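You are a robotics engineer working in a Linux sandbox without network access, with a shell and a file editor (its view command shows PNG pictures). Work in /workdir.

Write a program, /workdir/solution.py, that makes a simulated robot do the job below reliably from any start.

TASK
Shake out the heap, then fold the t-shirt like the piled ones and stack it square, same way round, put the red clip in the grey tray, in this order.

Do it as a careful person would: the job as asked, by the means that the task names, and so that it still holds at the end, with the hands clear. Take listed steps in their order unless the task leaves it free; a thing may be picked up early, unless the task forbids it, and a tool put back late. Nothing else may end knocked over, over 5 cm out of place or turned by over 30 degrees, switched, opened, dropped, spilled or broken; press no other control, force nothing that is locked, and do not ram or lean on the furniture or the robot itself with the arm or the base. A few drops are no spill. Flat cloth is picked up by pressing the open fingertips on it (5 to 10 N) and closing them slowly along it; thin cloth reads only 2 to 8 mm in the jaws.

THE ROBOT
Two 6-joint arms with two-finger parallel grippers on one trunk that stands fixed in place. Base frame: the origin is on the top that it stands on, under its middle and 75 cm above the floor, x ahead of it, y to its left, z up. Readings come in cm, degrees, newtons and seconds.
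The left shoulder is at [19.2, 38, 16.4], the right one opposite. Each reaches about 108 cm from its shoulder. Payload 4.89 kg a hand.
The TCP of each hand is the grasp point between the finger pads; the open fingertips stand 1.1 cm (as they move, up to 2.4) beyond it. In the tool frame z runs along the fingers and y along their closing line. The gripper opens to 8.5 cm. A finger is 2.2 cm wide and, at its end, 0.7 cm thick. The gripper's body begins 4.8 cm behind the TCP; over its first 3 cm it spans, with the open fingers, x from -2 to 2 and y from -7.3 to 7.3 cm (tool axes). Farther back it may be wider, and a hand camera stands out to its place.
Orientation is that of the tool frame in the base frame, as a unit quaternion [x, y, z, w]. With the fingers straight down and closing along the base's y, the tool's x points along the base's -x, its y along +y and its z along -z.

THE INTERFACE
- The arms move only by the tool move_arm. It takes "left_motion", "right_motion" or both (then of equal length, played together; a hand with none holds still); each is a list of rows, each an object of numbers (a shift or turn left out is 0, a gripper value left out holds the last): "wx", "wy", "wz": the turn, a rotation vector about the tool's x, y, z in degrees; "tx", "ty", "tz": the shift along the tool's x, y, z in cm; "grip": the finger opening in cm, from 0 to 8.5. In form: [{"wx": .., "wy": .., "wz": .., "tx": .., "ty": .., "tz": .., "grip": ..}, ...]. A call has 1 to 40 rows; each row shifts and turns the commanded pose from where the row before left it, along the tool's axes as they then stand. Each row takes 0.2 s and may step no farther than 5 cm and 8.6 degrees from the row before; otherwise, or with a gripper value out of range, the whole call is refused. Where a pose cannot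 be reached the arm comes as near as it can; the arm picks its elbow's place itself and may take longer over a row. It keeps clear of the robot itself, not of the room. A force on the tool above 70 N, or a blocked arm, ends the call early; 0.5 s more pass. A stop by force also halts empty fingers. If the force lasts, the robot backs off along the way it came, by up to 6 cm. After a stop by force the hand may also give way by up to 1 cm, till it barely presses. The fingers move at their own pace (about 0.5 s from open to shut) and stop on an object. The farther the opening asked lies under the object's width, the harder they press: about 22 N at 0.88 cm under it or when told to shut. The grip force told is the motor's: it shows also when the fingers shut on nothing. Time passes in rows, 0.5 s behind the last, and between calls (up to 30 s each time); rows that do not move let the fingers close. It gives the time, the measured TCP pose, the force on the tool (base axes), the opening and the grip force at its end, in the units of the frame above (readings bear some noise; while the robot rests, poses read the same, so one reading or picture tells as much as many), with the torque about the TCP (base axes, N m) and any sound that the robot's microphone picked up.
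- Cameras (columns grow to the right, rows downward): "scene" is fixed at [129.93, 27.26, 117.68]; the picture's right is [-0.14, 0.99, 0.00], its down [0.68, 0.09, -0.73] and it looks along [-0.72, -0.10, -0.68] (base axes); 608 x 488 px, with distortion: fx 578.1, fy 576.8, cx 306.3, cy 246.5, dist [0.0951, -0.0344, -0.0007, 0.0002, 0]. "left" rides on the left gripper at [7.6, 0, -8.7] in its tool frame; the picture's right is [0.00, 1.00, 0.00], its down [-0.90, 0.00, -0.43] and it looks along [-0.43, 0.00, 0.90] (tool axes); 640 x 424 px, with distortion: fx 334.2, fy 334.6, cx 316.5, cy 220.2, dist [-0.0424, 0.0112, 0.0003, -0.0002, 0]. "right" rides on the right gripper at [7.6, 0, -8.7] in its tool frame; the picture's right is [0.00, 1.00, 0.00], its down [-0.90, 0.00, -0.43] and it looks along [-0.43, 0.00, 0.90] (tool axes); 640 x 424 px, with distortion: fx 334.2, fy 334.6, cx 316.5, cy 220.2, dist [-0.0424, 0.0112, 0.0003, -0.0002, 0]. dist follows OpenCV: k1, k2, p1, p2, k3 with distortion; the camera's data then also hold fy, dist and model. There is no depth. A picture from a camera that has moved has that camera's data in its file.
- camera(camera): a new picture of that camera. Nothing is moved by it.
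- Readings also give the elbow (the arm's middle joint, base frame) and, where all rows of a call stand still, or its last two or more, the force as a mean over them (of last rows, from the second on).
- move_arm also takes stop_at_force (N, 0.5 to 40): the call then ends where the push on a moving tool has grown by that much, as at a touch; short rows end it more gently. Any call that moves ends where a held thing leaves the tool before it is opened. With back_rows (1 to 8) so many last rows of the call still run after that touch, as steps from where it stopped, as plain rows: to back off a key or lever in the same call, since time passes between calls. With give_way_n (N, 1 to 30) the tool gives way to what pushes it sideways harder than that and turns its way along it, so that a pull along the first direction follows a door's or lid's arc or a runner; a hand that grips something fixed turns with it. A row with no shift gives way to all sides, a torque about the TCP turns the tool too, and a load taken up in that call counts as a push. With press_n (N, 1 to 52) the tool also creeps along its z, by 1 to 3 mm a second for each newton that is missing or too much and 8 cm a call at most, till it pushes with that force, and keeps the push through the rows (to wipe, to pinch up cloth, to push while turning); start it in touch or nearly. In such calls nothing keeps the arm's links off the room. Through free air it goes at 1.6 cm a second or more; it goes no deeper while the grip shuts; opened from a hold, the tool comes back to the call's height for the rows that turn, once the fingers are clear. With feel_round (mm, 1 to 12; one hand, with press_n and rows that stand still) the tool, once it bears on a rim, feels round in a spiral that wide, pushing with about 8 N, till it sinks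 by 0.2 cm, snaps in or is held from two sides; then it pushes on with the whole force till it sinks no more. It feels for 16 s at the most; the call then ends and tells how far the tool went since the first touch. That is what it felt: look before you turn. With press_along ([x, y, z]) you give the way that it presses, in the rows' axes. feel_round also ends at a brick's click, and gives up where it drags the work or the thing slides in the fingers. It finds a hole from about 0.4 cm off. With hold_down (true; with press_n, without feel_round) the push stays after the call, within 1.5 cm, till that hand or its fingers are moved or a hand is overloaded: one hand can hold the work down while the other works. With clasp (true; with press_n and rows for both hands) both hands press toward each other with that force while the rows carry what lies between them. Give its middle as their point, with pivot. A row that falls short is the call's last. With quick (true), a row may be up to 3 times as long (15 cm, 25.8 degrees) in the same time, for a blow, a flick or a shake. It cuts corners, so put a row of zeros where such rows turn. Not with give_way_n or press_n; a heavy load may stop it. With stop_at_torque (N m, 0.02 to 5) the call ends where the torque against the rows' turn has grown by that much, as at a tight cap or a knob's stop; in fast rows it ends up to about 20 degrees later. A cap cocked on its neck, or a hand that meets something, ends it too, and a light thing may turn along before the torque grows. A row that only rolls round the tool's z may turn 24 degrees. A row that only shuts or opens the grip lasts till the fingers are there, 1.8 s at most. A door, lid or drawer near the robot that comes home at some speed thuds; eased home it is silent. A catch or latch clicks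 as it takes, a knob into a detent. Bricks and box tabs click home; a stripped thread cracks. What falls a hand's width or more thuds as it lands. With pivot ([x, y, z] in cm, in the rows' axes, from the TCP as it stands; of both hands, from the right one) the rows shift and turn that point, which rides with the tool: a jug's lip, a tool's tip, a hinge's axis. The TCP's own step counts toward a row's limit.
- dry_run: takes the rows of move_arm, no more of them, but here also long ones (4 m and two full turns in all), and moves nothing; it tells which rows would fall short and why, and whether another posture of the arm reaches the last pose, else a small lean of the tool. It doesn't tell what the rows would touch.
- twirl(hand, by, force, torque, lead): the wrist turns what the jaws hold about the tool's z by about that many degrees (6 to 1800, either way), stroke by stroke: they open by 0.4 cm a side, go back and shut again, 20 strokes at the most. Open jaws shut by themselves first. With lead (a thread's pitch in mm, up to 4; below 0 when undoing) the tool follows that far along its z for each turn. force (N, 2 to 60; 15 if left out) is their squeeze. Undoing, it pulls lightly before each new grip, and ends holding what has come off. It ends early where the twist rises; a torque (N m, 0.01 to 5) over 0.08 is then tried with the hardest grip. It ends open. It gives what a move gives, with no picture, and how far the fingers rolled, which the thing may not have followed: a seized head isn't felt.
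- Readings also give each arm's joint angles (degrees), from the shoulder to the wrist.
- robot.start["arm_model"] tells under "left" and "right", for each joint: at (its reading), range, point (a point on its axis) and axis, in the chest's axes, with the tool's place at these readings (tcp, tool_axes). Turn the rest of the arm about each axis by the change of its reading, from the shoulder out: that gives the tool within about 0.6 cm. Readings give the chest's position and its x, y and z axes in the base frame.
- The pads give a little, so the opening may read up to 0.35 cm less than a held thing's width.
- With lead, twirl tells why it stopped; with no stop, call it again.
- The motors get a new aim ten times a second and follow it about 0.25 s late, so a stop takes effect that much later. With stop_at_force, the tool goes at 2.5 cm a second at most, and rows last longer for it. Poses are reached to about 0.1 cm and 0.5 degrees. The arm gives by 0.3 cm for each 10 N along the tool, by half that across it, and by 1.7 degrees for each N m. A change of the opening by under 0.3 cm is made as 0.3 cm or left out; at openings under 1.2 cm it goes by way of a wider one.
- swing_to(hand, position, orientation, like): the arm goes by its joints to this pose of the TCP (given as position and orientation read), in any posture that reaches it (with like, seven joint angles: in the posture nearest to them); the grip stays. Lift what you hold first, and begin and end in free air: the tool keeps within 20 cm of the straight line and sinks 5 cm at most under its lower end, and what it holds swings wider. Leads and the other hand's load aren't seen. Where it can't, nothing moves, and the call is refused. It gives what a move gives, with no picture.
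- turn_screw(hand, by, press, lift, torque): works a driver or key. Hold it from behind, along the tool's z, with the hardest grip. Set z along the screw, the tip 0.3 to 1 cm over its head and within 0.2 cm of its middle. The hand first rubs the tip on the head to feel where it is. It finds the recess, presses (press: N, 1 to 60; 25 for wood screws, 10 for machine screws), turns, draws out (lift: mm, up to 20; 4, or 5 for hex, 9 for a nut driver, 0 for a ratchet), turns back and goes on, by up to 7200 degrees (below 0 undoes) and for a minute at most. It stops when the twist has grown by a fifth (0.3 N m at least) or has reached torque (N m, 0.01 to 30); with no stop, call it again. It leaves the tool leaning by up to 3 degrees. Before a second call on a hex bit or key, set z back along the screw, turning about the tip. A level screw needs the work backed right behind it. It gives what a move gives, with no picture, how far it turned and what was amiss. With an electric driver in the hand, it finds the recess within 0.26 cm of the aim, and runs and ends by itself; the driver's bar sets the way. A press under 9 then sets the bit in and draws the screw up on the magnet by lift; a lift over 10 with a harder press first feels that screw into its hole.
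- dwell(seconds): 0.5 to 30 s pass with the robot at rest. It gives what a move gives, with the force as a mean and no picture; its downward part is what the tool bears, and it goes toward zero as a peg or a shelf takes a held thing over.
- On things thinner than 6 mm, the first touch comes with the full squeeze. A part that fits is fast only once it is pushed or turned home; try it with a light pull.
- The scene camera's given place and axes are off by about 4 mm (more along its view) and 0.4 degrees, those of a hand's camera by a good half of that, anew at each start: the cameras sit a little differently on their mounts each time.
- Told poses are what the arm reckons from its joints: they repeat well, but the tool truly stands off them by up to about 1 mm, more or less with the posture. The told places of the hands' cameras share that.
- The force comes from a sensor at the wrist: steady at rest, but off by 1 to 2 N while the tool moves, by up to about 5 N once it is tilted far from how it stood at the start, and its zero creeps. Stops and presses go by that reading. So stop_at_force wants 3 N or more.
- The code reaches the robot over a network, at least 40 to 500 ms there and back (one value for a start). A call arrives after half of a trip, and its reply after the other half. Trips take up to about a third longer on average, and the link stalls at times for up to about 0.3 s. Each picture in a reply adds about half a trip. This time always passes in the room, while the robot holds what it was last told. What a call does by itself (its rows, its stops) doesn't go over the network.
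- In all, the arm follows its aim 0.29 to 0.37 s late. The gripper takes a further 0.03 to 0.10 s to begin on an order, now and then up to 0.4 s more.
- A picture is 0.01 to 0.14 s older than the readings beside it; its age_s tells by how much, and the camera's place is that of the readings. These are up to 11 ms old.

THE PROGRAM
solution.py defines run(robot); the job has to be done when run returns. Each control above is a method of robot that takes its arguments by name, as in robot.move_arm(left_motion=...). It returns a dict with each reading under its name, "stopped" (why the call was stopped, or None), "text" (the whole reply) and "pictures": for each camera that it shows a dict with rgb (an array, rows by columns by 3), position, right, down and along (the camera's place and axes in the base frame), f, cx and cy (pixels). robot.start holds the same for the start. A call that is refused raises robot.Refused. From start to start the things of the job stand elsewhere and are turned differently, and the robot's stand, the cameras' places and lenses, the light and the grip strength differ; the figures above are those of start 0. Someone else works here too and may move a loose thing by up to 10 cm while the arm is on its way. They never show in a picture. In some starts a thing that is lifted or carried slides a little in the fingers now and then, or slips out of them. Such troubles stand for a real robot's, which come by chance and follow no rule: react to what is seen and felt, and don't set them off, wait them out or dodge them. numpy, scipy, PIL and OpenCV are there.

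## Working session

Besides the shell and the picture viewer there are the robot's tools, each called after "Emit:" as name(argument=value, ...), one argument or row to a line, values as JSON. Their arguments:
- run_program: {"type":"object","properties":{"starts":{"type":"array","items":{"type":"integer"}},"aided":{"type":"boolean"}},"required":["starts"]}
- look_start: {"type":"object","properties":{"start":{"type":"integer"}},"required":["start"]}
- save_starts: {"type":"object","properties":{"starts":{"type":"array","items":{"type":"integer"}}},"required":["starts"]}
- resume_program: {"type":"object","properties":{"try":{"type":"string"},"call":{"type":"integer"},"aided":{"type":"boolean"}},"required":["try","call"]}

Start 0 reads:
time: 0.0
left_position: [27.26, 66.31, 31.01]
left_orientation: [0.0, 1.0, 0.001, 0.0]
left_wrist_force: [0.0, 0.0, 0.0]
left_ft_torque: [0.0, 0.0, 0.0]
left_width: 8.53
left_grasp_force: 0.1
left_joint angles: [-73.3, -27.8, 0.0, 116.1, 88.3, 90.0, -73.3]
left_elbow: [1.01, 22.81, 54.0]
right_position: [65.33, -28.2, 27.15]
right_orientation: [0.0, 1.0, 0.0, 0.0]
right_wrist_force: [0.0, 0.0, 0.0]
right_ft_torque: [0.0, 0.0, 0.0]
right_width: 8.53
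right_grasp_force: 0.1
right_joint angles: [0.4, 14.6, 0.0, 84.4, 99.0, 90.0, 0.4]
right_elbow: [16.7, -41.18, 57.52]
chest position: [-0.0, -0.01, 16.39]
chest axes: [[1.0, 0.0, 0.0], [0.0, 1.0, 0.0], [0.0, 0.0, 1.0]]
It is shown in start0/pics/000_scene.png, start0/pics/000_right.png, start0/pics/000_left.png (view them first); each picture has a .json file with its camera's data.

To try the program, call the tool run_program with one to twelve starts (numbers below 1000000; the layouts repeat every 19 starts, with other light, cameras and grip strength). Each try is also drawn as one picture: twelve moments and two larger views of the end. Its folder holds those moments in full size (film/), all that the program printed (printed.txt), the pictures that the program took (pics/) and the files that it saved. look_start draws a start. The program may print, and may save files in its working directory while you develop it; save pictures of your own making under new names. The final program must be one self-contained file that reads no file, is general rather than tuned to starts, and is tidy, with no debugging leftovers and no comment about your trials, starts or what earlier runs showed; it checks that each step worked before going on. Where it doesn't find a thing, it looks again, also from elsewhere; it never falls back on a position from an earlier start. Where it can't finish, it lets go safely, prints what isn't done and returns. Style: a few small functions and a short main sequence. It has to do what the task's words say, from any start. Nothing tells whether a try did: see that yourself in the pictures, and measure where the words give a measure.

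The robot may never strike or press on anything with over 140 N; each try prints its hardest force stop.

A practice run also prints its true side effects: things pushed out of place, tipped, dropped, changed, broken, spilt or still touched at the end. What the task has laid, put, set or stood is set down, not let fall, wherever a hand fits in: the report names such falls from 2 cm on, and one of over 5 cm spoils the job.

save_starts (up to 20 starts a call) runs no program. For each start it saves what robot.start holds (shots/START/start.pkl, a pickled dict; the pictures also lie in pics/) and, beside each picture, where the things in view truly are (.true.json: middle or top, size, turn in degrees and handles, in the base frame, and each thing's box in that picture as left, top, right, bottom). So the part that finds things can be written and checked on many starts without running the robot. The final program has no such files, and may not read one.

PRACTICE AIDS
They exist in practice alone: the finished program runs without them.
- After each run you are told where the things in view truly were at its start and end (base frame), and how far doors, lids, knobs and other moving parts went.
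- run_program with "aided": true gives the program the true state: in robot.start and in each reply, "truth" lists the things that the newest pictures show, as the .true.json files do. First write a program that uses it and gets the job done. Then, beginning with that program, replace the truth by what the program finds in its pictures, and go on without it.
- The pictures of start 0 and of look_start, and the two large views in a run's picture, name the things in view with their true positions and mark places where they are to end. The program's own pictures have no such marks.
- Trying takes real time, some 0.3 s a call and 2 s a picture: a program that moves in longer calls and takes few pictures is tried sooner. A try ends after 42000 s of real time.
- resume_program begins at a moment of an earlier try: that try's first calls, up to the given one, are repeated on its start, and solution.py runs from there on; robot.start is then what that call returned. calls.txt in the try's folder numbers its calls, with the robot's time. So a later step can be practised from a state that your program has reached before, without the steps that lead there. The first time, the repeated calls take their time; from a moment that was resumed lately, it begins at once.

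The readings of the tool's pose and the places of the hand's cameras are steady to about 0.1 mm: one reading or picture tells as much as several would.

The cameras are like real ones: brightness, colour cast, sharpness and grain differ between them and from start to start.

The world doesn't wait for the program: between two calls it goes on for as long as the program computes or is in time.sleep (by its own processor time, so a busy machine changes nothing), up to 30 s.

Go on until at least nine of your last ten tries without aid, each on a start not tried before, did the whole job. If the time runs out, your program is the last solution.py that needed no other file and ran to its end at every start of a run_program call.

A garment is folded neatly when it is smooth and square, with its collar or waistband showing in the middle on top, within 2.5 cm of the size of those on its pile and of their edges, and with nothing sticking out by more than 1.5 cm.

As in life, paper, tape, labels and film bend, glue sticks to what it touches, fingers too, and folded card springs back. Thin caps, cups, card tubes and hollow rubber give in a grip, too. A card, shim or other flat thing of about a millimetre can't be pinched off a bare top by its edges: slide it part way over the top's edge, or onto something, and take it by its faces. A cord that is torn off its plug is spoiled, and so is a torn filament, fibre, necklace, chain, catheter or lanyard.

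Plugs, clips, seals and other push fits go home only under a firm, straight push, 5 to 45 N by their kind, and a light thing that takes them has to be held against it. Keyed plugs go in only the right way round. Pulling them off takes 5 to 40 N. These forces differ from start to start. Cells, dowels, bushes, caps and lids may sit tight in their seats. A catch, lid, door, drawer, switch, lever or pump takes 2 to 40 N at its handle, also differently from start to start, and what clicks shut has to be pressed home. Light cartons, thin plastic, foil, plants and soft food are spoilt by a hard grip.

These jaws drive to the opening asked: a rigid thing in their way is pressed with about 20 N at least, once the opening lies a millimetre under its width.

```bash
cd /workdir; ls -laR . | head -50; cat start0/pics/*.json; nproc; free -g; python3 -V; pip list 2>/dev/null
```

```text
.:
total 16
drwxr-xr-x  4 agent agent 4096 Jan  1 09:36 .
drwxr-xr-x 22 root  root  4096 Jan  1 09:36 ..
drwxr-xr-x  2 agent agent 4096 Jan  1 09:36 pics
drwxr-xr-x  3 agent agent 4096 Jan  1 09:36 start0

./pics:
total 8
drwxr-xr-x 2 agent agent 4096 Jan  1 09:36 .
drwxr-xr-x 4 agent agent 4096 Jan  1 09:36 ..

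./start0:
total 12
drwxr-xr-x 3 agent agent 4096 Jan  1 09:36 .
drwxr-xr-x 4 agent agent 4096 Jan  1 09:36 ..
drwxr-xr-x 2 agent agent 4096 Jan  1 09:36 pics

./start0/pics:
total 1028
drwxr-xr-x 2 agent agent   4096 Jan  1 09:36 .
drwxr-xr-x 3 agent agent   4096 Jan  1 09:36 ..
-rw-r--r-- 1 agent agent    269 Jan  1  1970 000_left.json
-rw-r--r-- 1 agent agent 357047 Jan  1  1970 000_left.png
-rw-r--r-- 1 agent agent    273 Jan  1  1970 000_right.json
-rw-r--r-- 1 agent agent 312465 Jan  1  1970 000_right.png
-rw-r--r-- 1 agent agent    275 Jan  1  1970 000_scene.json
-rw-r--r-- 1 agent agent 352722 Jan  1  1970 000_scene.png
{"position": [19.61, 66.31, 39.75], "right": [-0.0009, 1.0, 0.0024], "down": [0.903, -0.0002, 0.4296], "along": [0.4296, 0.0025, -0.903], "f": 334.2, "cx": 316.5, "cy": 220.2, "fy": 334.6, "dist": [-0.0424, 0.0112, 0.0003, -0.0002, 0], "model": "radial", "age_s": 0.02}{"position": [57.81, -28.18, 35.83], "right": [-0.0003, 1.0, 0.0007], "down": [0.9031, -0.0001, 0.4294], "along": [0.4294, 0.0008, -0.9031], "f": 334.2, "cx": 316.5, "cy": 220.2, "fy": 334.6, "dist": [-0.0424, 0.0112, 0.0003, -0.0002, 0], "model": "radial", "age_s": 0.025}{"position": [129.93, 27.26, 117.68], "right": [-0.1352, 0.9908, 0.0], "down": [0.6757, 0.0922, -0.7313], "along": [-0.7246, -0.0989, -0.682], "f": 578.1, "cx": 306.3, "cy": 246.5, "fy": 576.8, "dist": [0.0951, -0.0344, -0.0007, 0.0002, 0], "model": "radial", "age_s": 0.031}2
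               total        used        free      shared  buff/cache   available
Mem:               3           0           3           0           0           3
Swap:              0           0           0
Python 3.13.15
```

View /workdir/start0/pics/000_scene.png

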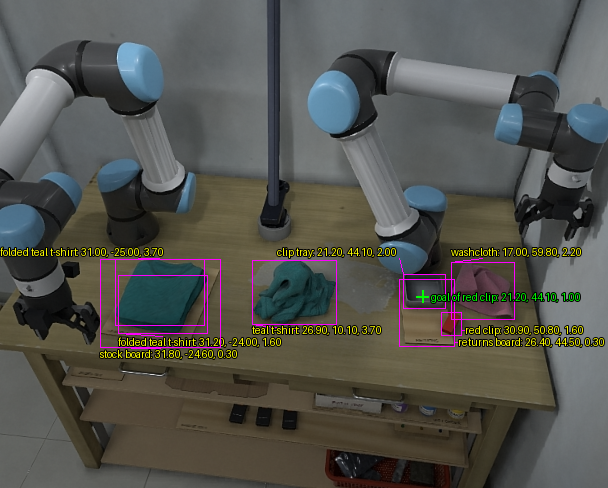

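View /workdir/start0/pics/000_right.png

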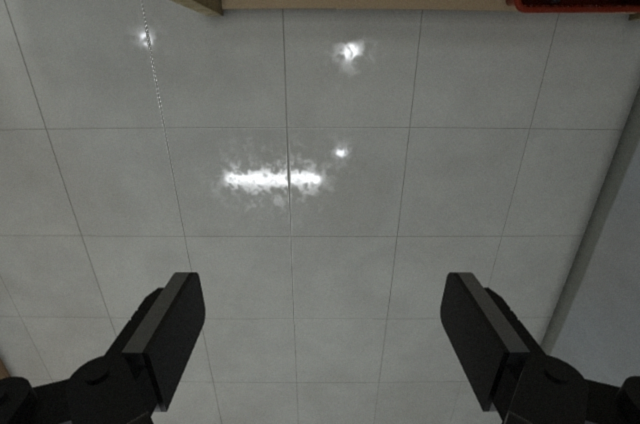

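View /workdir/start0/pics/000_left.png

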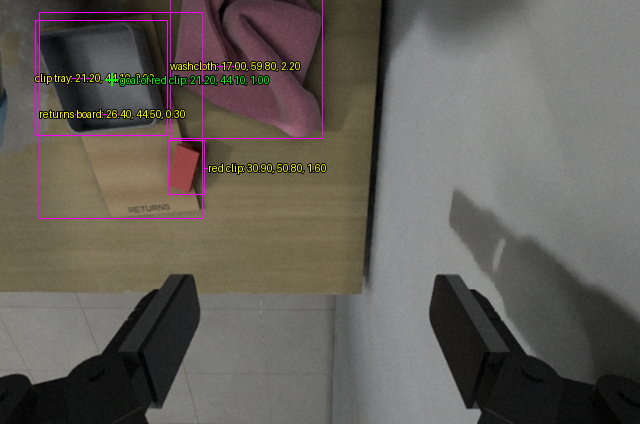

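Emit:
save_starts(
  starts=[0,1,2,3,4,5,6,7,8,9,10,11,12,13,14,15,16,17,18],
)

```text
shots/0: start.pkl, pics/000_scene.true.json, pics/000_right.true.json, pics/000_left.true.json
shots/1: start.pkl, pics/000_scene.true.json, pics/000_right.true.json, pics/000_left.true.json
shots/2: start.pkl, pics/000_scene.true.json, pics/000_right.true.json, pics/000_left.true.json
shots/3: start.pkl, pics/000_scene.true.json, pics/000_right.true.json, pics/000_left.true.json
shots/4: start.pkl, pics/000_scene.true.json, pics/000_right.true.json, pics/000_left.true.json
shots/5: start.pkl, pics/000_scene.true.json, pics/000_right.true.json, pics/000_left.true.json
shots/6: start.pkl, pics/000_scene.true.json, pics/000_right.true.json, pics/000_left.true.json
shots/7: start.pkl, pics/000_scene.true.json, pics/000_right.true.json, pics/000_left.true.json
shots/8: start.pkl, pics/000_scene.true.json, pics/000_right.true.json, pics/000_left.true.json
shots/9: start.pkl, pics/000_scene.true.json, pics/000_right.true.json, pics/000_left.true.json
shots/10: start.pkl, pics/000_scene.true.json, pics/000_right.true.json, pics/000_left.true.json
shots/11: start.pkl, pics/000_scene.true.json, pics/000_right.true.json, pics/000_left.true.json
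shots/12: start.pkl, pics/000_scene.true.json, pics/000_right.true.json, pics/000_left.true.json
shots/13: start.pkl, pics/000_scene.true.json, pics/000_right.true.json, pics/000_left.true.json
shots/14: start.pkl, pics/000_scene.true.json, pics/000_right.true.json, pics/000_left.true.json
shots/15: start.pkl, pics/000_scene.true.json, pics/000_right.true.json, pics/000_left.true.json
shots/16: start.pkl, pics/000_scene.true.json, pics/000_right.true.json, pics/000_left.true.json
shots/17: start.pkl, pics/000_scene.true.json, pics/000_right.true.json, pics/000_left.true.json
shots/18: start.pkl, pics/000_scene.true.json, pics/000_right.true.json, pics/000_left.true.json
```

```bash
cd /workdir; ls -R shots | head -40; python3 -c "
import numpy, scipy, cv2, PIL; print(numpy.__version__, scipy.__version__, cv2.__version__, PIL.__version__)"; python3 -c "import matplotlib"; python3 -c "import mujoco"; which gcc g++ cc clang; python3 -c "import numba"
```

```text
shots:
0
1
10
11
12
13
14
15
16
17
18
2
3
4
5
6
7
8
9

shots/0:
pics
start.pkl

shots/0/pics:
000_left.json
000_left.png
000_left.true.json
000_right.json
000_right.png
000_right.true.json
000_scene.json
000_scene.png
000_scene.true.json

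shots/1:
pics
start.pkl

2.3.5 1.16.1 4.12.0 12.3.0Traceback (most recent call last):
  File "<string>", line 1, in <module>
    import matplotlib
ModuleNotFoundError: No module named 'matplotlib'
which: no gcc in (/usr/local/sbin:/usr/local/bin:/usr/sbin:/usr/bin:/sbin:/bin)
which: no g++ in (/usr/local/sbin:/usr/local/bin:/usr/sbin:/usr/bin:/sbin:/bin)
which: no cc in (/usr/local/sbin:/usr/local/bin:/usr/sbin:/usr/bin:/sbin:/bin)
which: no clang in (/usr/local/sbin:/usr/local/bin:/usr/sbin:/usr/bin:/sbin:/bin)
Traceback (most recent call last):
  File "<string>", line 1, in <module>
    import numba
ModuleNotFoundError: No module named 'numba'
```

```bash
cd /workdir; python3 -c "
import pickle, json, numpy as np
s=pickle.load(open('shots/0/start.pkl','rb'))
for k,v in s.items():
    if k=='pictures':
        for c,p in v.items(): print(c,{a:(b if a!='rgb' else b.shape) for a,b in p.items()})
    else: print(k,':',v)
print(open('shots/0/pics/000_scene.true.json').read())
"
mkdir -p view; python3 -c "
import cv2, numpy as np
ims=[]
for i in range(19):
    im=cv2.imread(f'shots/{i}/pics/000_scene.png'); print(i, im.shape)
    im=cv2.resize(im,(608,488)); cv2.putText(im,str(i),(5,25),0,1,(0,255,255),2); ims.append(im)
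ims.append(ims[0]*0)
for k in range(4):
    a=ims[k*6:k*6+6]
    while len(a)<6: a.append(ims[0]*0)
    cv2.imwrite(f'view/m{k}.png',np.vstack([np.hstack(a[:3]),np.hstack(a[3:])]))
"
```

```text
stopped : None
text : time: 0.0
left_position: [27.26, 66.31, 31.01]
left_orientation: [0.0, 1.0, 0.001, 0.0]
left_wrist_force: [0.0, 0.0, 0.0]
left_ft_torque: [0.0, 0.0, 0.0]
left_width: 8.53
left_grasp_force: 0.1
left_joint angles: [-73.3, -27.8, 0.0, 116.1, 88.3, 90.0, -73.3]
left_elbow: [1.01, 22.81, 54.0]
right_position: [65.33, -28.2, 27.15]
right_orientation: [0.0, 1.0, 0.0, 0.0]
right_wrist_force: [0.0, 0.0, 0.0]
right_ft_torque: [0.0, 0.0, 0.0]
right_width: 8.53
right_grasp_force: 0.1
right_joint angles: [0.4, 14.6, 0.0, 84.4, 99.0, 90.0, 0.4]
right_elbow: [16.7, -41.18, 57.52]
chest position: [-0.0, -0.01, 16.39]
chest axes: [[1.0, 0.0, 0.0], [0.0, 1.0, 0.0], [0.0, 0.0, 1.0]]
time : 0.0
left_position : [27.26, 66.31, 31.01]
left_orientation : [0.0, 1.0, 0.001, 0.0]
left_wrist_force : [0.0, 0.0, 0.0]
left_ft_torque : [0.0, 0.0, 0.0]
left_width : 8.53
left_grasp_force : 0.1
left_joint angles : [-73.3, -27.8, 0.0, 116.1, 88.3, 90.0, -73.3]
left_elbow : [1.01, 22.81, 54.0]
right_position : [65.33, -28.2, 27.15]
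right_orientation : [0.0, 1.0, 0.0, 0.0]
right_wrist_force : [0.0, 0.0, 0.0]
right_ft_torque : [0.0, 0.0, 0.0]
right_width : 8.53
right_grasp_force : 0.1
right_joint angles : [0.4, 14.6, 0.0, 84.4, 99.0, 90.0, 0.4]
right_elbow : [16.7, -41.18, 57.52]
chest position : [-0.0, -0.01, 16.39]
chest axes : [[1.0, 0.0, 0.0], [0.0, 1.0, 0.0], [0.0, 0.0, 1.0]]
scene {'position': array([129.93,  27.26, 117.68]), 'right': array([-0.1352,  0.9908,  0.    ]), 'down': array([ 0.6757,  0.0922, -0.7313]), 'along': array([-0.7246, -0.0989, -0.682 ]), 'f': 578.1, 'cx': 306.3, 'cy': 246.5, 'fy': 576.8, 'dist': array([ 0.0951, -0.0344, -0.0007,  0.0002,  0.    ]), 'model': 'radial', 'age_s': 0.031, 'rgb': (488, 608, 3)}
right {'position': array([ 57.81, -28.18,  35.83]), 'right': array([-3.e-04,  1.e+00,  7.e-04]), 'down': array([ 9.031e-01, -1.000e-04,  4.294e-01]), 'along': array([ 4.294e-01,  8.000e-04, -9.031e-01]), 'f': 334.2, 'cx': 316.5, 'cy': 220.2, 'fy': 334.6, 'dist': array([-0.0424,  0.0112,  0.0003, -0.0002,  0.    ]), 'model': 'radial', 'age_s': 0.025, 'rgb': (424, 640, 3)}
left {'position': array([19.61, 66.31, 39.75]), 'right': array([-9.0e-04,  1.0e+00,  2.4e-03]), 'down': array([ 9.030e-01, -2.000e-04,  4.296e-01]), 'along': array([ 0.4296,  0.0025, -0.903 ]), 'f': 334.2, 'cx': 316.5, 'cy': 220.2, 'fy': 334.6, 'dist': array([-0.0424,  0.0112,  0.0003, -0.0002,  0.    ]), 'model': 'radial', 'age_s': 0.02, 'rgb': (424, 640, 3)}
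arm_model : {'left': {'at': [-73.33, -27.84, 0.0, 116.07, 88.33, 90.02, -73.31], 'range': [[-170.0, 170.0], [-95.0, 112.0], [0.0, 0.0], [2.0, 164.0], [-66.0, 273.0], [-170.0, 170.0], [-175.0, 175.0]], 'point': [[6.0, 42.0, 0.0], [19.22, 38.04, 0.0], [19.22, 38.04, 0.0], [0.98, 22.78, 37.58], [12.22, 60.32, 38.8], [24.38, 56.68, 38.8], [27.25, 66.27, 28.82]], 'axis': [[0.0, 0.0, -1.0], [-0.958, 0.2868, 0.0], [0.0, 0.0, 0.0], [-0.958, 0.2868, 0.0], [0.958, -0.2868, 0.0], [0.2868, 0.958, 0.0018], [-0.0002, -0.0019, 1.0]], 'slides': [False, False, False, False, False, False, False], 'tcp': [27.26, 66.3, 14.61], 'tool_axes': [[-1.0, -0.0003, -0.0002], [-0.0003, 1.0, 0.0019], [0.0002, 0.0019, -1.0]]}, 'right': {'at': [0.38, 14.61, 0.0, 84.4, 98.99, 89.99, 0.4], 'range': [[-170.0, 170.0], [-95.0, 112.0], [0.0, 0.0], [2.0, 164.0], [-66.0, 273.0], [-170.0, 170.0], [-175.0, 175.0]], 'point': [[6.0, -42.0, 0.0], [5.91, -28.2, 0.0], [5.91, -28.2, 0.0], [16.71, -41.23, 41.13], [55.43, -40.97, 34.99], [55.35, -28.27, 34.99], [65.34, -28.2, 24.99]], 'axis': [[0.0, 0.0, 1.0], [-0.0067, 1.0, 0.0], [0.0, 0.0, 0.0], [-0.0067, 1.0, 0.0], [0.0067, -1.0, 0.0], [-1.0, -0.0067, 0.0003], [-0.0003, 0.0002, -1.0]], 'slides': [False, False, False, False, False, False, False], 'tcp': [65.34, -28.2, 10.79], 'tool_axes': [[-1.0, 0.0003, 0.0003], [0.0003, 1.0, 0.0002], [-0.0003, 0.0002, -1.0]]}}
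{"time_s": 0.0, "things": [{"name": "teal t-shirt", "centre": [26.9, 10.1, 3.7], "corners": [[19.1, 7.9, 0.8], [32.2, -0.5, 0.6], [31.4, 18.5, 0.4], [19.9, 20.5, 0.5]], "top_z": 12.4, "own_corners": [[18.9, 10.1, 0.2], [26.3, 11.3, 0.1], [31.8, 0.7, 0.1], [21.5, 18.3, 0.1]], "lies_open": 0.19, "neck": [35.2, 8.8, 0.5], "box": [252, 260, 336, 324]}, {"name": "red clip", "centre": [30.9, 50.8, 1.6], "size": [5.6, 2.6, 2.0], "yaw": 156.0, "tilt": 0, "foot_top_z": [0.6, 2.6], "box": [441, 312, 461, 335]}, {"name": "grey tray", "top": [21.2, 44.1, 1.0], "size": [9.4, 9.4], "yaw": 95.0}, {"name": "washcloth", "centre": [17.0, 59.8, 2.2], "corners": [[9.5, 55.0, 1.6], [21.6, 51.6, 1.1], [26.3, 66.8, 0.3], [15.3, 66.6, 1.6]], "top_z": 6.2, "own_corners": [[18.1, 64.6, 0.3], [10.9, 55.8, 0.3], [20.4, 57.7, 3.9], [26.3, 66.8, 0.3]], "lies_open": 0.28, "box": [451, 262, 514, 319]}, {"name": "clip tray", "centre": [21.2, 44.1, 2.0], "size": [10.0, 10.0, 2.8], "yaw": 95.0, "tilt": 0, "foot_top_z": [0.6, 3.4], "box": [403, 274, 445, 308]}, {"name": "returns board", "centre": [26.4, 44.5, 0.3], "size": [12.0, 22.0, 0.6], "yaw": 95.0, "tilt": 0, "foot_top_z": [0.0, 0.6], "box": [399, 279, 454, 346]}, {"name": "folded teal t-shirt", "centre": [31.0, -25.0, 3.7], "size": [18.9, 22.9, 2.1], "yaw": 88.0, "tilt": 0, "foot_top_z": [2.7, 4.8], "box": [115, 259, 204, 325]}, {"name": "folded teal t-shirt", "centre": [31.2, -24.0, 1.6], "size": [18.9, 22.9, 2.1], "yaw": 86.0, "tilt": 0, "foot_top_z": [0.4, 2.8], "box": [118, 275, 207, 333]}, {"name": "stock board", "centre": [31.8, -24.6, 0.3], "size": [23.0, 27.0, 0.6], "yaw": 87.0, "tilt": 0, "foot_top_z": [0.0, 0.6], "box": [100, 259, 220, 347]}]}
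0 (488, 608, 3)
1 (488, 608, 3)
2 (488, 608, 3)
3 (488, 608, 3)
4 (488, 608, 3)
5 (488, 608, 3)
6 (488, 608, 3)
7 (488, 608, 3)
8 (488, 608, 3)
9 (488, 608, 3)
10 (488, 608, 3)
11 (488, 608, 3)
12 (488, 608, 3)
13 (488, 608, 3)
14 (488, 608, 3)
15 (488, 608, 3)
16 (488, 608, 3)
17 (488, 608, 3)
18 (488, 608, 3)
```

View /workdir/view/m0.png

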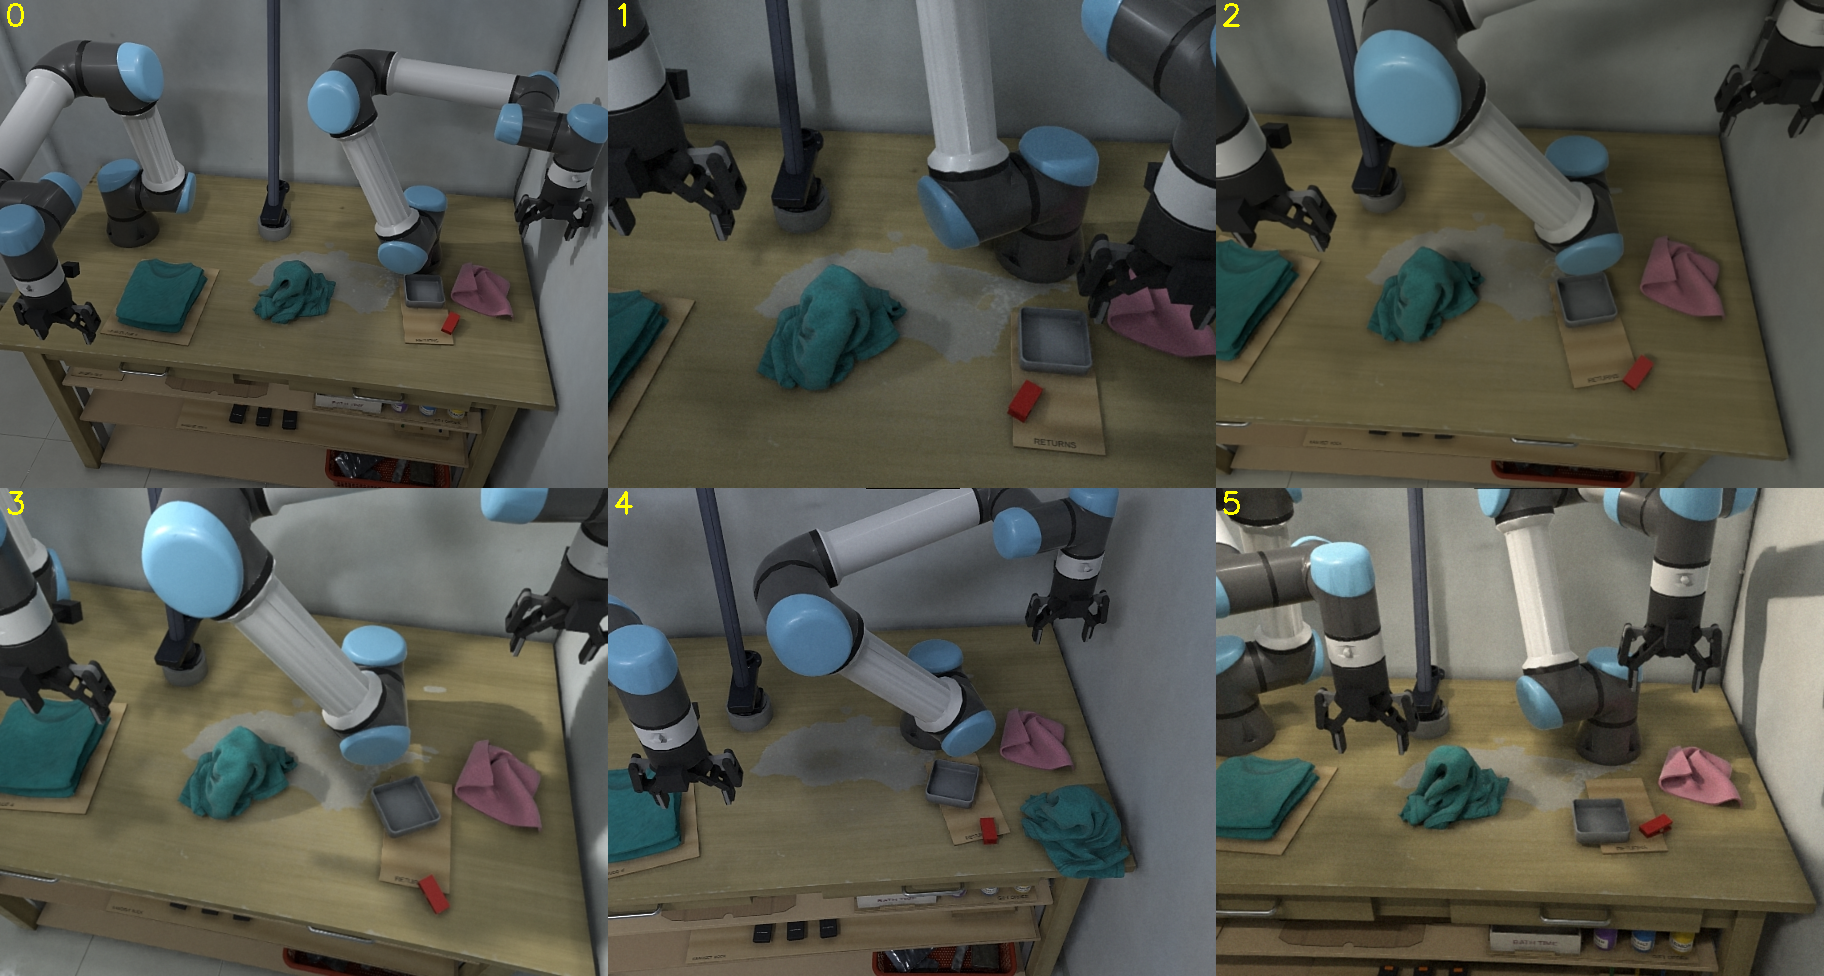

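View /workdir/view/m1.png

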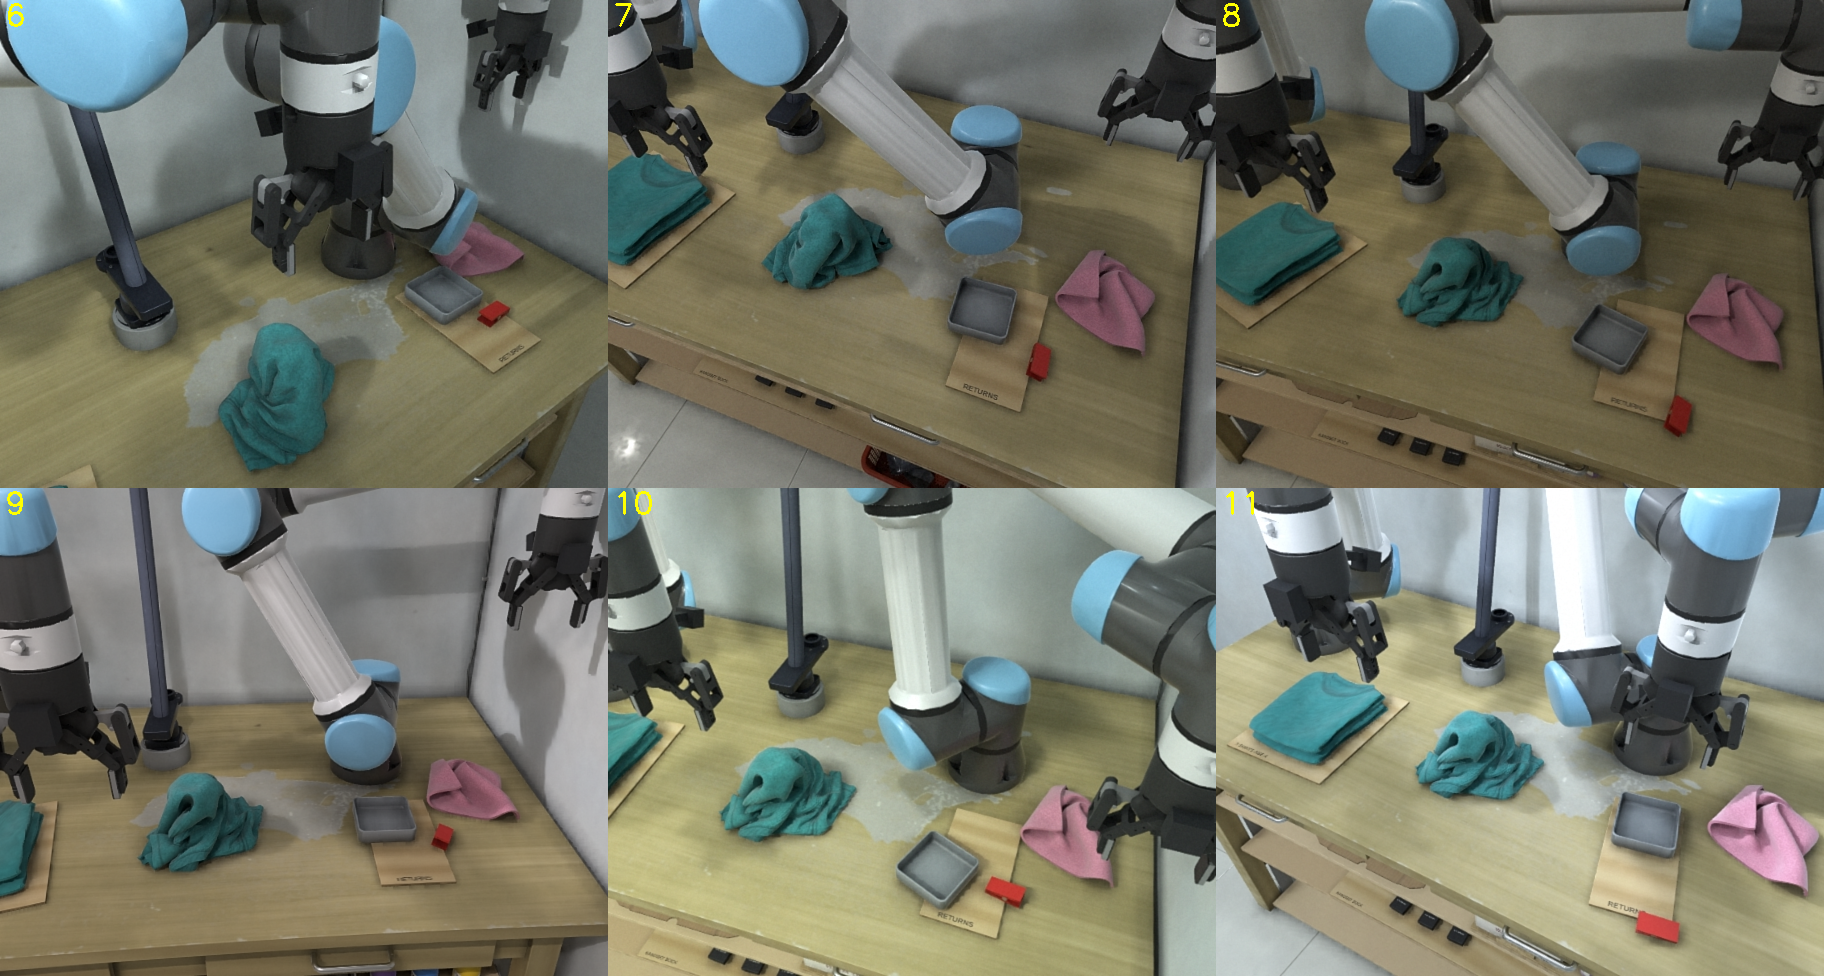

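View /workdir/view/m2.png

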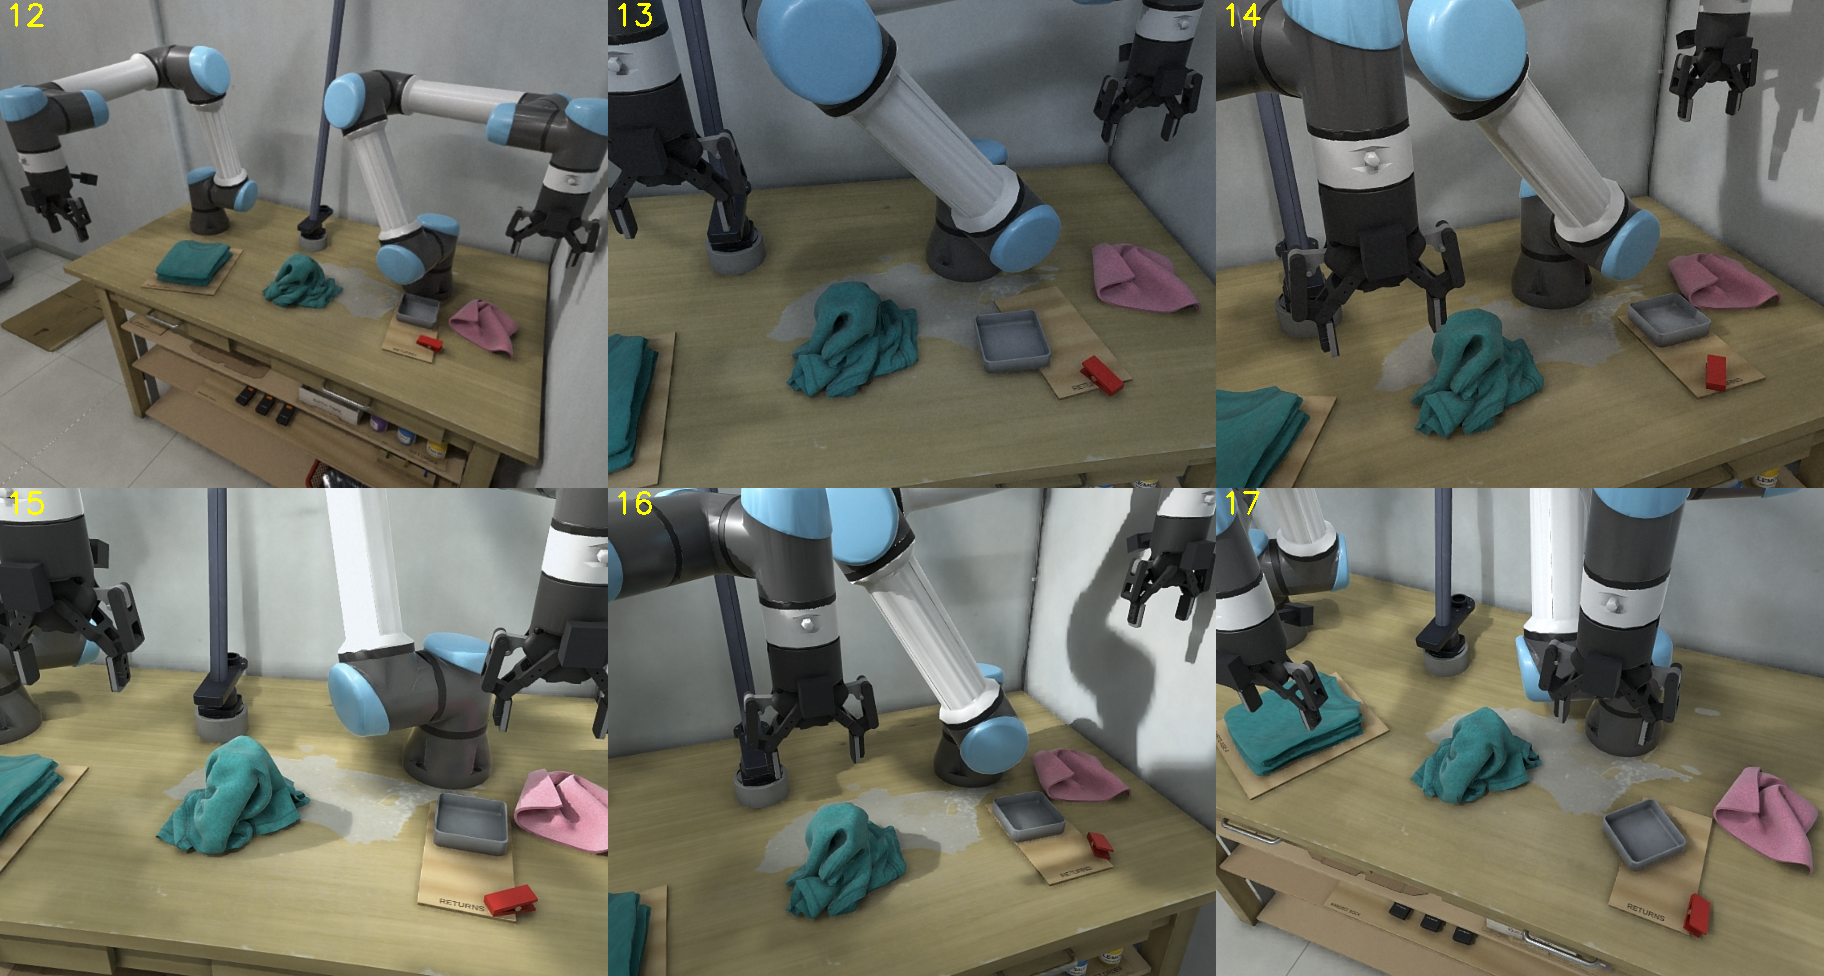

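```bash
cd /workdir; python3 -c "
import pickle, json, numpy as np
for i in range(19):
    s=pickle.load(open(f'shots/{i}/start.pkl','rb'))
    p=s['pictures']['scene']
    print('---',i,'cam',p['position'],p['f'],'L',s['left_position'],'R',s['right_position'], 'base', s['arm_model']['left']['point'][0], s['arm_model']['right']['point'][0], s['chest position'])
    seen={}
    for c in ['scene','left','right']:
        t=json.load(open(f'shots/{i}/pics/000_{c}.true.json'))
        for th in t['things']:
            if 'centre' in th: seen[(th['name'],tuple(th['centre']))]=th
    print('   ','; '.join(f\"{k[0]} {k[1]} {v.get('yaw','')} {v.get('size','') if 'fold' in k[0] else ''}\" for k,v in sorted(seen.items())))
"
```

```text
--- 0 cam [129.93  27.26 117.68] 578.1 L [27.26, 66.31, 31.01] R [65.33, -28.2, 27.15] base [6.0, 42.0, 0.0] [6.0, -42.0, 0.0] [-0.0, -0.01, 16.39]
    clip tray (21.2, 44.1, 2.0) 95.0 ; folded teal t-shirt (31.0, -25.0, 3.7) 88.0 [18.9, 22.9, 2.1]; folded teal t-shirt (31.2, -24.0, 1.6) 86.0 [18.9, 22.9, 2.1]; red clip (30.9, 50.8, 1.6) 156.0 ; returns board (26.4, 44.5, 0.3) 95.0 ; stock board (31.8, -24.6, 0.3) 87.0 ; teal t-shirt (26.9, 10.1, 3.7)  ; washcloth (17.0, 59.8, 2.2)  
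--- 1 cam [77.87 25.09 79.12] 611.2 L [41.66, 45.39, 31.06] R [38.87, 0.07, 37.22] base [6.0, 42.0, 0.0] [6.0, -42.0, 0.0] [-0.0, -0.02, 16.4]
    clip tray (25.9, 42.6, 2.0) 89.0 ; folded teal t-shirt (32.1, -26.7, 3.7) 84.0 [18.9, 22.9, 2.1]; folded teal t-shirt (32.3, -25.3, 1.6) 82.0 [18.9, 22.9, 2.1]; red clip (35.5, 38.1, 1.6) -30.0 ; returns board (31.1, 42.5, 0.3) 89.0 ; teal t-shirt (26.1, 9.9, 3.7)  ; washcloth (17.0, 59.8, 2.2)  
--- 2 cam [75.64 37.22 89.42] 518.2 L [15.5, 66.94, 37.75] R [38.62, 4.42, 36.2] base [6.0, 42.0, 0.0] [6.0, -42.0, 0.0] [0.0, -0.01, 16.37]
    clip tray (25.0, 45.5, 2.0) 104.0 ; folded teal t-shirt (28.3, -23.0, 3.7) 79.0 [18.9, 22.9, 2.1]; folded teal t-shirt (28.7, -21.9, 1.6) 76.0 [18.9, 22.9, 2.1]; red clip (38.9, 54.7, 1.6) 143.0 ; returns board (30.1, 46.8, 0.3) 104.0 ; teal t-shirt (26.1, 14.9, 3.7)  ; washcloth (17.0, 64.8, 2.2)  
--- 3 cam [77.32 42.94 88.62] 518.6 L [15.76, 67.15, 33.99] R [38.69, 3.09, 33.39] base [6.0, 42.0, 0.0] [6.0, -42.0, 0.0] [-0.0, 0.0, 16.39]
    clip tray (27.0, 52.1, 2.0) 29.0 ; folded teal t-shirt (25.9, -19.3, 1.6) 95.0 [18.9, 22.9, 2.1]; folded teal t-shirt (26.1, -19.7, 3.7) 97.0 [18.9, 22.9, 2.1]; red clip (42.4, 58.2, 1.5) -142.0 ; returns board (30.5, 55.0, 0.3) 90.0 ; stock board (26.8, -19.1, 0.3) 96.0 ; teal t-shirt (26.1, 19.9, 3.7)  ; washcloth (17.0, 69.8, 2.2)  
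--- 4 cam [107.81  29.1  110.08] 643.5 L [13.08, 65.39, 31.33] R [47.42, 1.99, 31.78] base [6.0, 42.0, 0.0] [6.0, -42.0, 0.0] [-0.0, 0.01, 16.4]
    clip tray (24.8, 44.6, 2.0) -17.0 ; folded teal t-shirt (26.1, -20.7, 1.6) 101.0 [18.9, 22.9, 2.1]; folded teal t-shirt (26.3, -20.9, 3.7) 103.0 [18.9, 22.9, 2.1]; red clip (36.5, 50.5, 1.6) 0.0 ; returns board (27.0, 47.2, 0.3) 101.0 ; stock board (26.9, -20.3, 0.3) 102.0 ; teal t-shirt (37.8, 67.1, 3.7)  ; washcloth (12.0, 64.8, 2.2)  
--- 5 cam [127.79  28.98  82.4 ] 643.5 L [40.28, 45.96, 34.94] R [47.42, 1.77, 27.08] base [6.0, 42.0, 0.0] [6.0, -42.0, 0.0] [-0.01, 0.01, 16.41]
    clip tray (34.0, 38.6, 2.0) 4.0 ; folded teal t-shirt (28.8, -29.5, 3.7) 86.0 [18.9, 22.9, 2.1]; folded teal t-shirt (28.9, -28.3, 1.6) 84.0 [18.9, 22.9, 2.1]; red clip (34.6, 49.0, 1.6) 120.0 ; returns board (29.6, 43.5, 0.3) 97.0 ; stock board (29.5, -29.1, 0.3) 85.0 ; teal t-shirt (26.9, 10.1, 3.7)  ; washcloth (17.0, 59.8, 2.2)  
--- 6 cam [ 72.61 -20.94  71.69] 584.7 L [14.35, 66.13, 29.51] R [38.15, 7.27, 37.77] base [6.0, 42.0, 0.0] [6.0, -42.0, 0.0] [0.03, 0.02, 16.4]
    clip tray (25.3, 45.0, 2.0) 90.0 ; red clip (33.3, 49.0, 1.6) -85.0 ; returns board (30.5, 45.0, 0.3) 90.0 ; teal t-shirt (26.1, 9.9, 3.7)  ; washcloth (17.0, 59.8, 2.2)  
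--- 7 cam [75.93 55.66 80.98] 529.1 L [12.97, 65.23, 30.88] R [38.32, 6.3, 30.27] base [6.0, 42.0, 0.0] [6.0, -42.0, 0.0] [0.0, 0.01, 16.4]
    clip tray (28.7, 50.3, 2.0) 93.0 ; folded teal t-shirt (30.1, -18.5, 3.7) 80.0 [18.9, 22.9, 2.1]; folded teal t-shirt (30.4, -17.2, 1.6) 78.0 [18.9, 22.9, 2.1]; red clip (34.0, 61.5, 1.4) 0.0 ; returns board (32.0, 54.5, 0.3) 91.0 ; stock board (30.9, -18.1, 0.3) 79.0 ; teal t-shirt (26.1, 19.9, 3.7)  ; washcloth (17.0, 69.8, 2.2)  
--- 8 cam [88.29 52.76 77.5 ] 539.8 L [14.9, 66.47, 27.4] R [46.76, 8.66, 36.01] base [6.0, 42.0, 0.0] [6.0, -42.0, 0.0] [-0.01, 0.02, 16.43]
    clip tray (30.1, 49.2, 2.0) 164.0 ; red clip (40.3, 61.9, 1.4) -10.0 ; returns board (30.5, 55.0, 0.3) 90.0 ; teal t-shirt (26.9, 20.1, 3.7)  ; washcloth (17.0, 69.8, 2.2)  
--- 9 cam [109.79  23.31  67.31] 589.6 L [25.42, 64.61, 37.37] R [56.13, 1.5, 31.08] base [6.0, 42.0, 0.0] [6.0, -42.0, 0.0] [0.0, 0.01, 16.41]
    clip tray (26.9, 41.9, 2.0) -1.0 ; red clip (31.2, 51.6, 1.5) -27.0 ; returns board (30.5, 45.0, 0.3) 90.0 ; teal t-shirt (26.9, 10.1, 3.7)  ; washcloth (16.9, 59.8, 2.2)  
--- 10 cam [84.19 51.78 80.59] 570.1 L [42.76, 64.91, 29.8] R [38.57, 4.44, 30.08] base [6.0, 42.0, 0.0] [6.0, -42.0, 0.0] [-0.01, 0.01, 16.4]
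    clip tray (32.9, 39.8, 2.0) -22.0 ; red clip (33.1, 50.9, 1.6) 79.0 ; returns board (29.6, 45.3, 0.3) 89.0 ; teal t-shirt (26.9, 10.1, 3.7)  ; washcloth (17.0, 59.8, 2.2)  
--- 11 cam [85.09 55.76 72.64] 530.3 L [34.71, 48.81, 27.55] R [46.55, 9.39, 34.23] base [6.0, 42.0, 0.0] [6.0, -42.0, 0.0] [-0.01, 0.01, 16.4]
    clip tray (26.1, 47.3, 2.0) 100.0 ; red clip (42.3, 54.4, 1.4) -78.0 ; returns board (31.3, 48.3, 0.3) 100.0 ; right drawer of the table (30.2, 39.0, -9.5)  ; teal t-shirt (26.9, 15.1, 3.7)  ; washcloth (17.0, 64.8, 2.2)  
--- 12 cam [112.45  58.16  72.58] 406.5 L [26.85, 65.85, 28.91] R [65.34, -28.17, 28.89] base [6.0, 42.0, 0.0] [6.0, -42.0, 0.0] [0.01, -0.0, 16.4]
    clip tray (21.4, 43.1, 2.0) 96.0 ; folded teal t-shirt (30.4, -27.0, 1.6) 106.0 [18.9, 22.9, 2.1]; folded teal t-shirt (30.7, -27.5, 3.7) 108.0 [18.9, 22.9, 2.1]; red clip (31.6, 48.8, 1.6) 83.0 ; returns board (26.6, 43.7, 0.3) 96.0 ; stock board (31.2, -26.8, 0.3) 107.0 ; teal t-shirt (26.9, 10.1, 3.7)  ; washcloth (17.0, 59.8, 2.2)  
--- 13 cam [92.68 19.42 68.24] 595.1 L [13.98, 65.83, 26.98] R [38.67, 3.14, 33.71] base [6.0, 42.0, 0.0] [6.0, -42.0, 0.0] [0.01, 0.0, 16.4]
    clip tray (30.2, 43.7, 1.8) 87.0 ; folded teal t-shirt (32.4, -18.1, 1.6) 94.0 [18.9, 22.9, 2.1]; folded teal t-shirt (32.6, -18.6, 3.7) 96.0 [18.9, 22.9, 2.1]; red clip (38.5, 54.8, 1.6) -153.0 ; returns board (29.0, 51.8, 0.3) 100.0 ; stock board (33.3, -18.0, 0.3) 95.0 ; teal t-shirt (26.9, 20.1, 3.7)  ; washcloth (17.0, 69.8, 2.2)  
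--- 14 cam [94.43 -1.68 60.01] 620.8 L [13.87, 65.79, 32.65] R [47.19, 5.05, 27.21] base [6.0, 42.0, 0.0] [6.0, -42.0, 0.0] [0.0, 0.01, 16.39]
    clip tray (25.5, 53.9, 2.0) 90.0 ; folded teal t-shirt (27.7, -15.3, 3.7) 64.0 [18.9, 22.9, 2.1]; folded teal t-shirt (28.3, -15.1, 1.6) 62.0 [18.9, 22.9, 2.1]; red clip (39.2, 52.7, 1.6) 142.0 ; returns board (30.7, 53.9, 0.3) 90.0 ; stock board (28.6, -15.2, 0.3) 63.0 ; teal t-shirt (26.9, 20.1, 3.7)  ; washcloth (17.0, 69.8, 2.2)  
--- 15 cam [99.17 32.98 59.31] 613.4 L [40.85, 48.14, 28.17] R [47.42, 0.74, 33.0] base [6.0, 42.0, 0.0] [6.0, -42.0, 0.0] [-0.0, 0.0, 16.41]
    clip tray (24.5, 44.7, 2.0) 85.0 ; red clip (38.9, 48.6, 1.6) 111.0 ; returns board (29.7, 44.2, 0.3) 85.0 ; right drawer of the table (30.2, 34.0, -9.5)  ; teal t-shirt (26.1, 9.9, 3.7)  ; washcloth (17.0, 59.8, 2.2)  
--- 16 cam [93.62 -2.28 63.08] 539.6 L [25.41, 64.65, 35.86] R [38.48, 5.38, 29.13] base [6.0, 42.0, 0.0] [6.0, -42.0, 0.0] [-0.01, -0.0, 16.4]
    clip tray (26.9, 43.7, 2.0) -94.0 ; folded teal t-shirt (33.3, -28.4, 3.7) 92.0 [18.9, 22.9, 2.1]; folded teal t-shirt (33.3, -27.7, 1.6) 90.0 [18.9, 22.9, 2.1]; red clip (36.9, 51.6, 1.5) -24.0 ; returns board (30.5, 45.0, 0.3) 90.0 ; stock board (34.0, -27.9, 0.3) 91.0 ; teal t-shirt (26.9, 10.1, 3.7)  ; washcloth (16.9, 59.8, 2.2)  
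--- 17 cam [86.1  52.24 78.09] 552.8 L [40.74, 44.14, 34.3] R [47.33, 3.01, 27.38] base [6.0, 42.0, 0.0] [6.0, -42.0, 0.0] [-0.02, 0.01, 16.42]
    clip tray (30.4, 51.3, 2.0) 136.0 ; folded teal t-shirt (29.0, -17.1, 3.7) 62.0 [18.9, 22.9, 2.1]; folded teal t-shirt (29.7, -16.9, 1.6) 59.0 [18.9, 22.9, 2.1]; left drawer of the table (30.2, -16.0, -9.5)  ; red clip (40.5, 61.8, 1.5) -3.0 ; returns board (32.6, 55.4, 0.3) 89.0 ; stock board (29.9, -17.0, 0.3) 61.0 ; teal t-shirt (26.1, 19.9, 3.7)  
--- 18 cam [81.62 39.39 85.52] 559.8 L [35.92, 53.25, 29.86] R [56.12, 1.14, 30.03] base [6.0, 42.0, 0.0] [6.0, -42.0, 0.0] [0.01, -0.01, 16.41]
    clip tray (23.1, 43.6, 2.0) 90.0 ; red clip (39.2, 43.2, 1.6) -31.0 ; returns board (28.3, 43.6, 0.3) 90.0 ; right drawer of the table (30.2, 34.0, -9.5)  ; teal t-shirt (26.9, 10.1, 3.7)  ; washcloth (16.9, 59.8, 2.2)  
```

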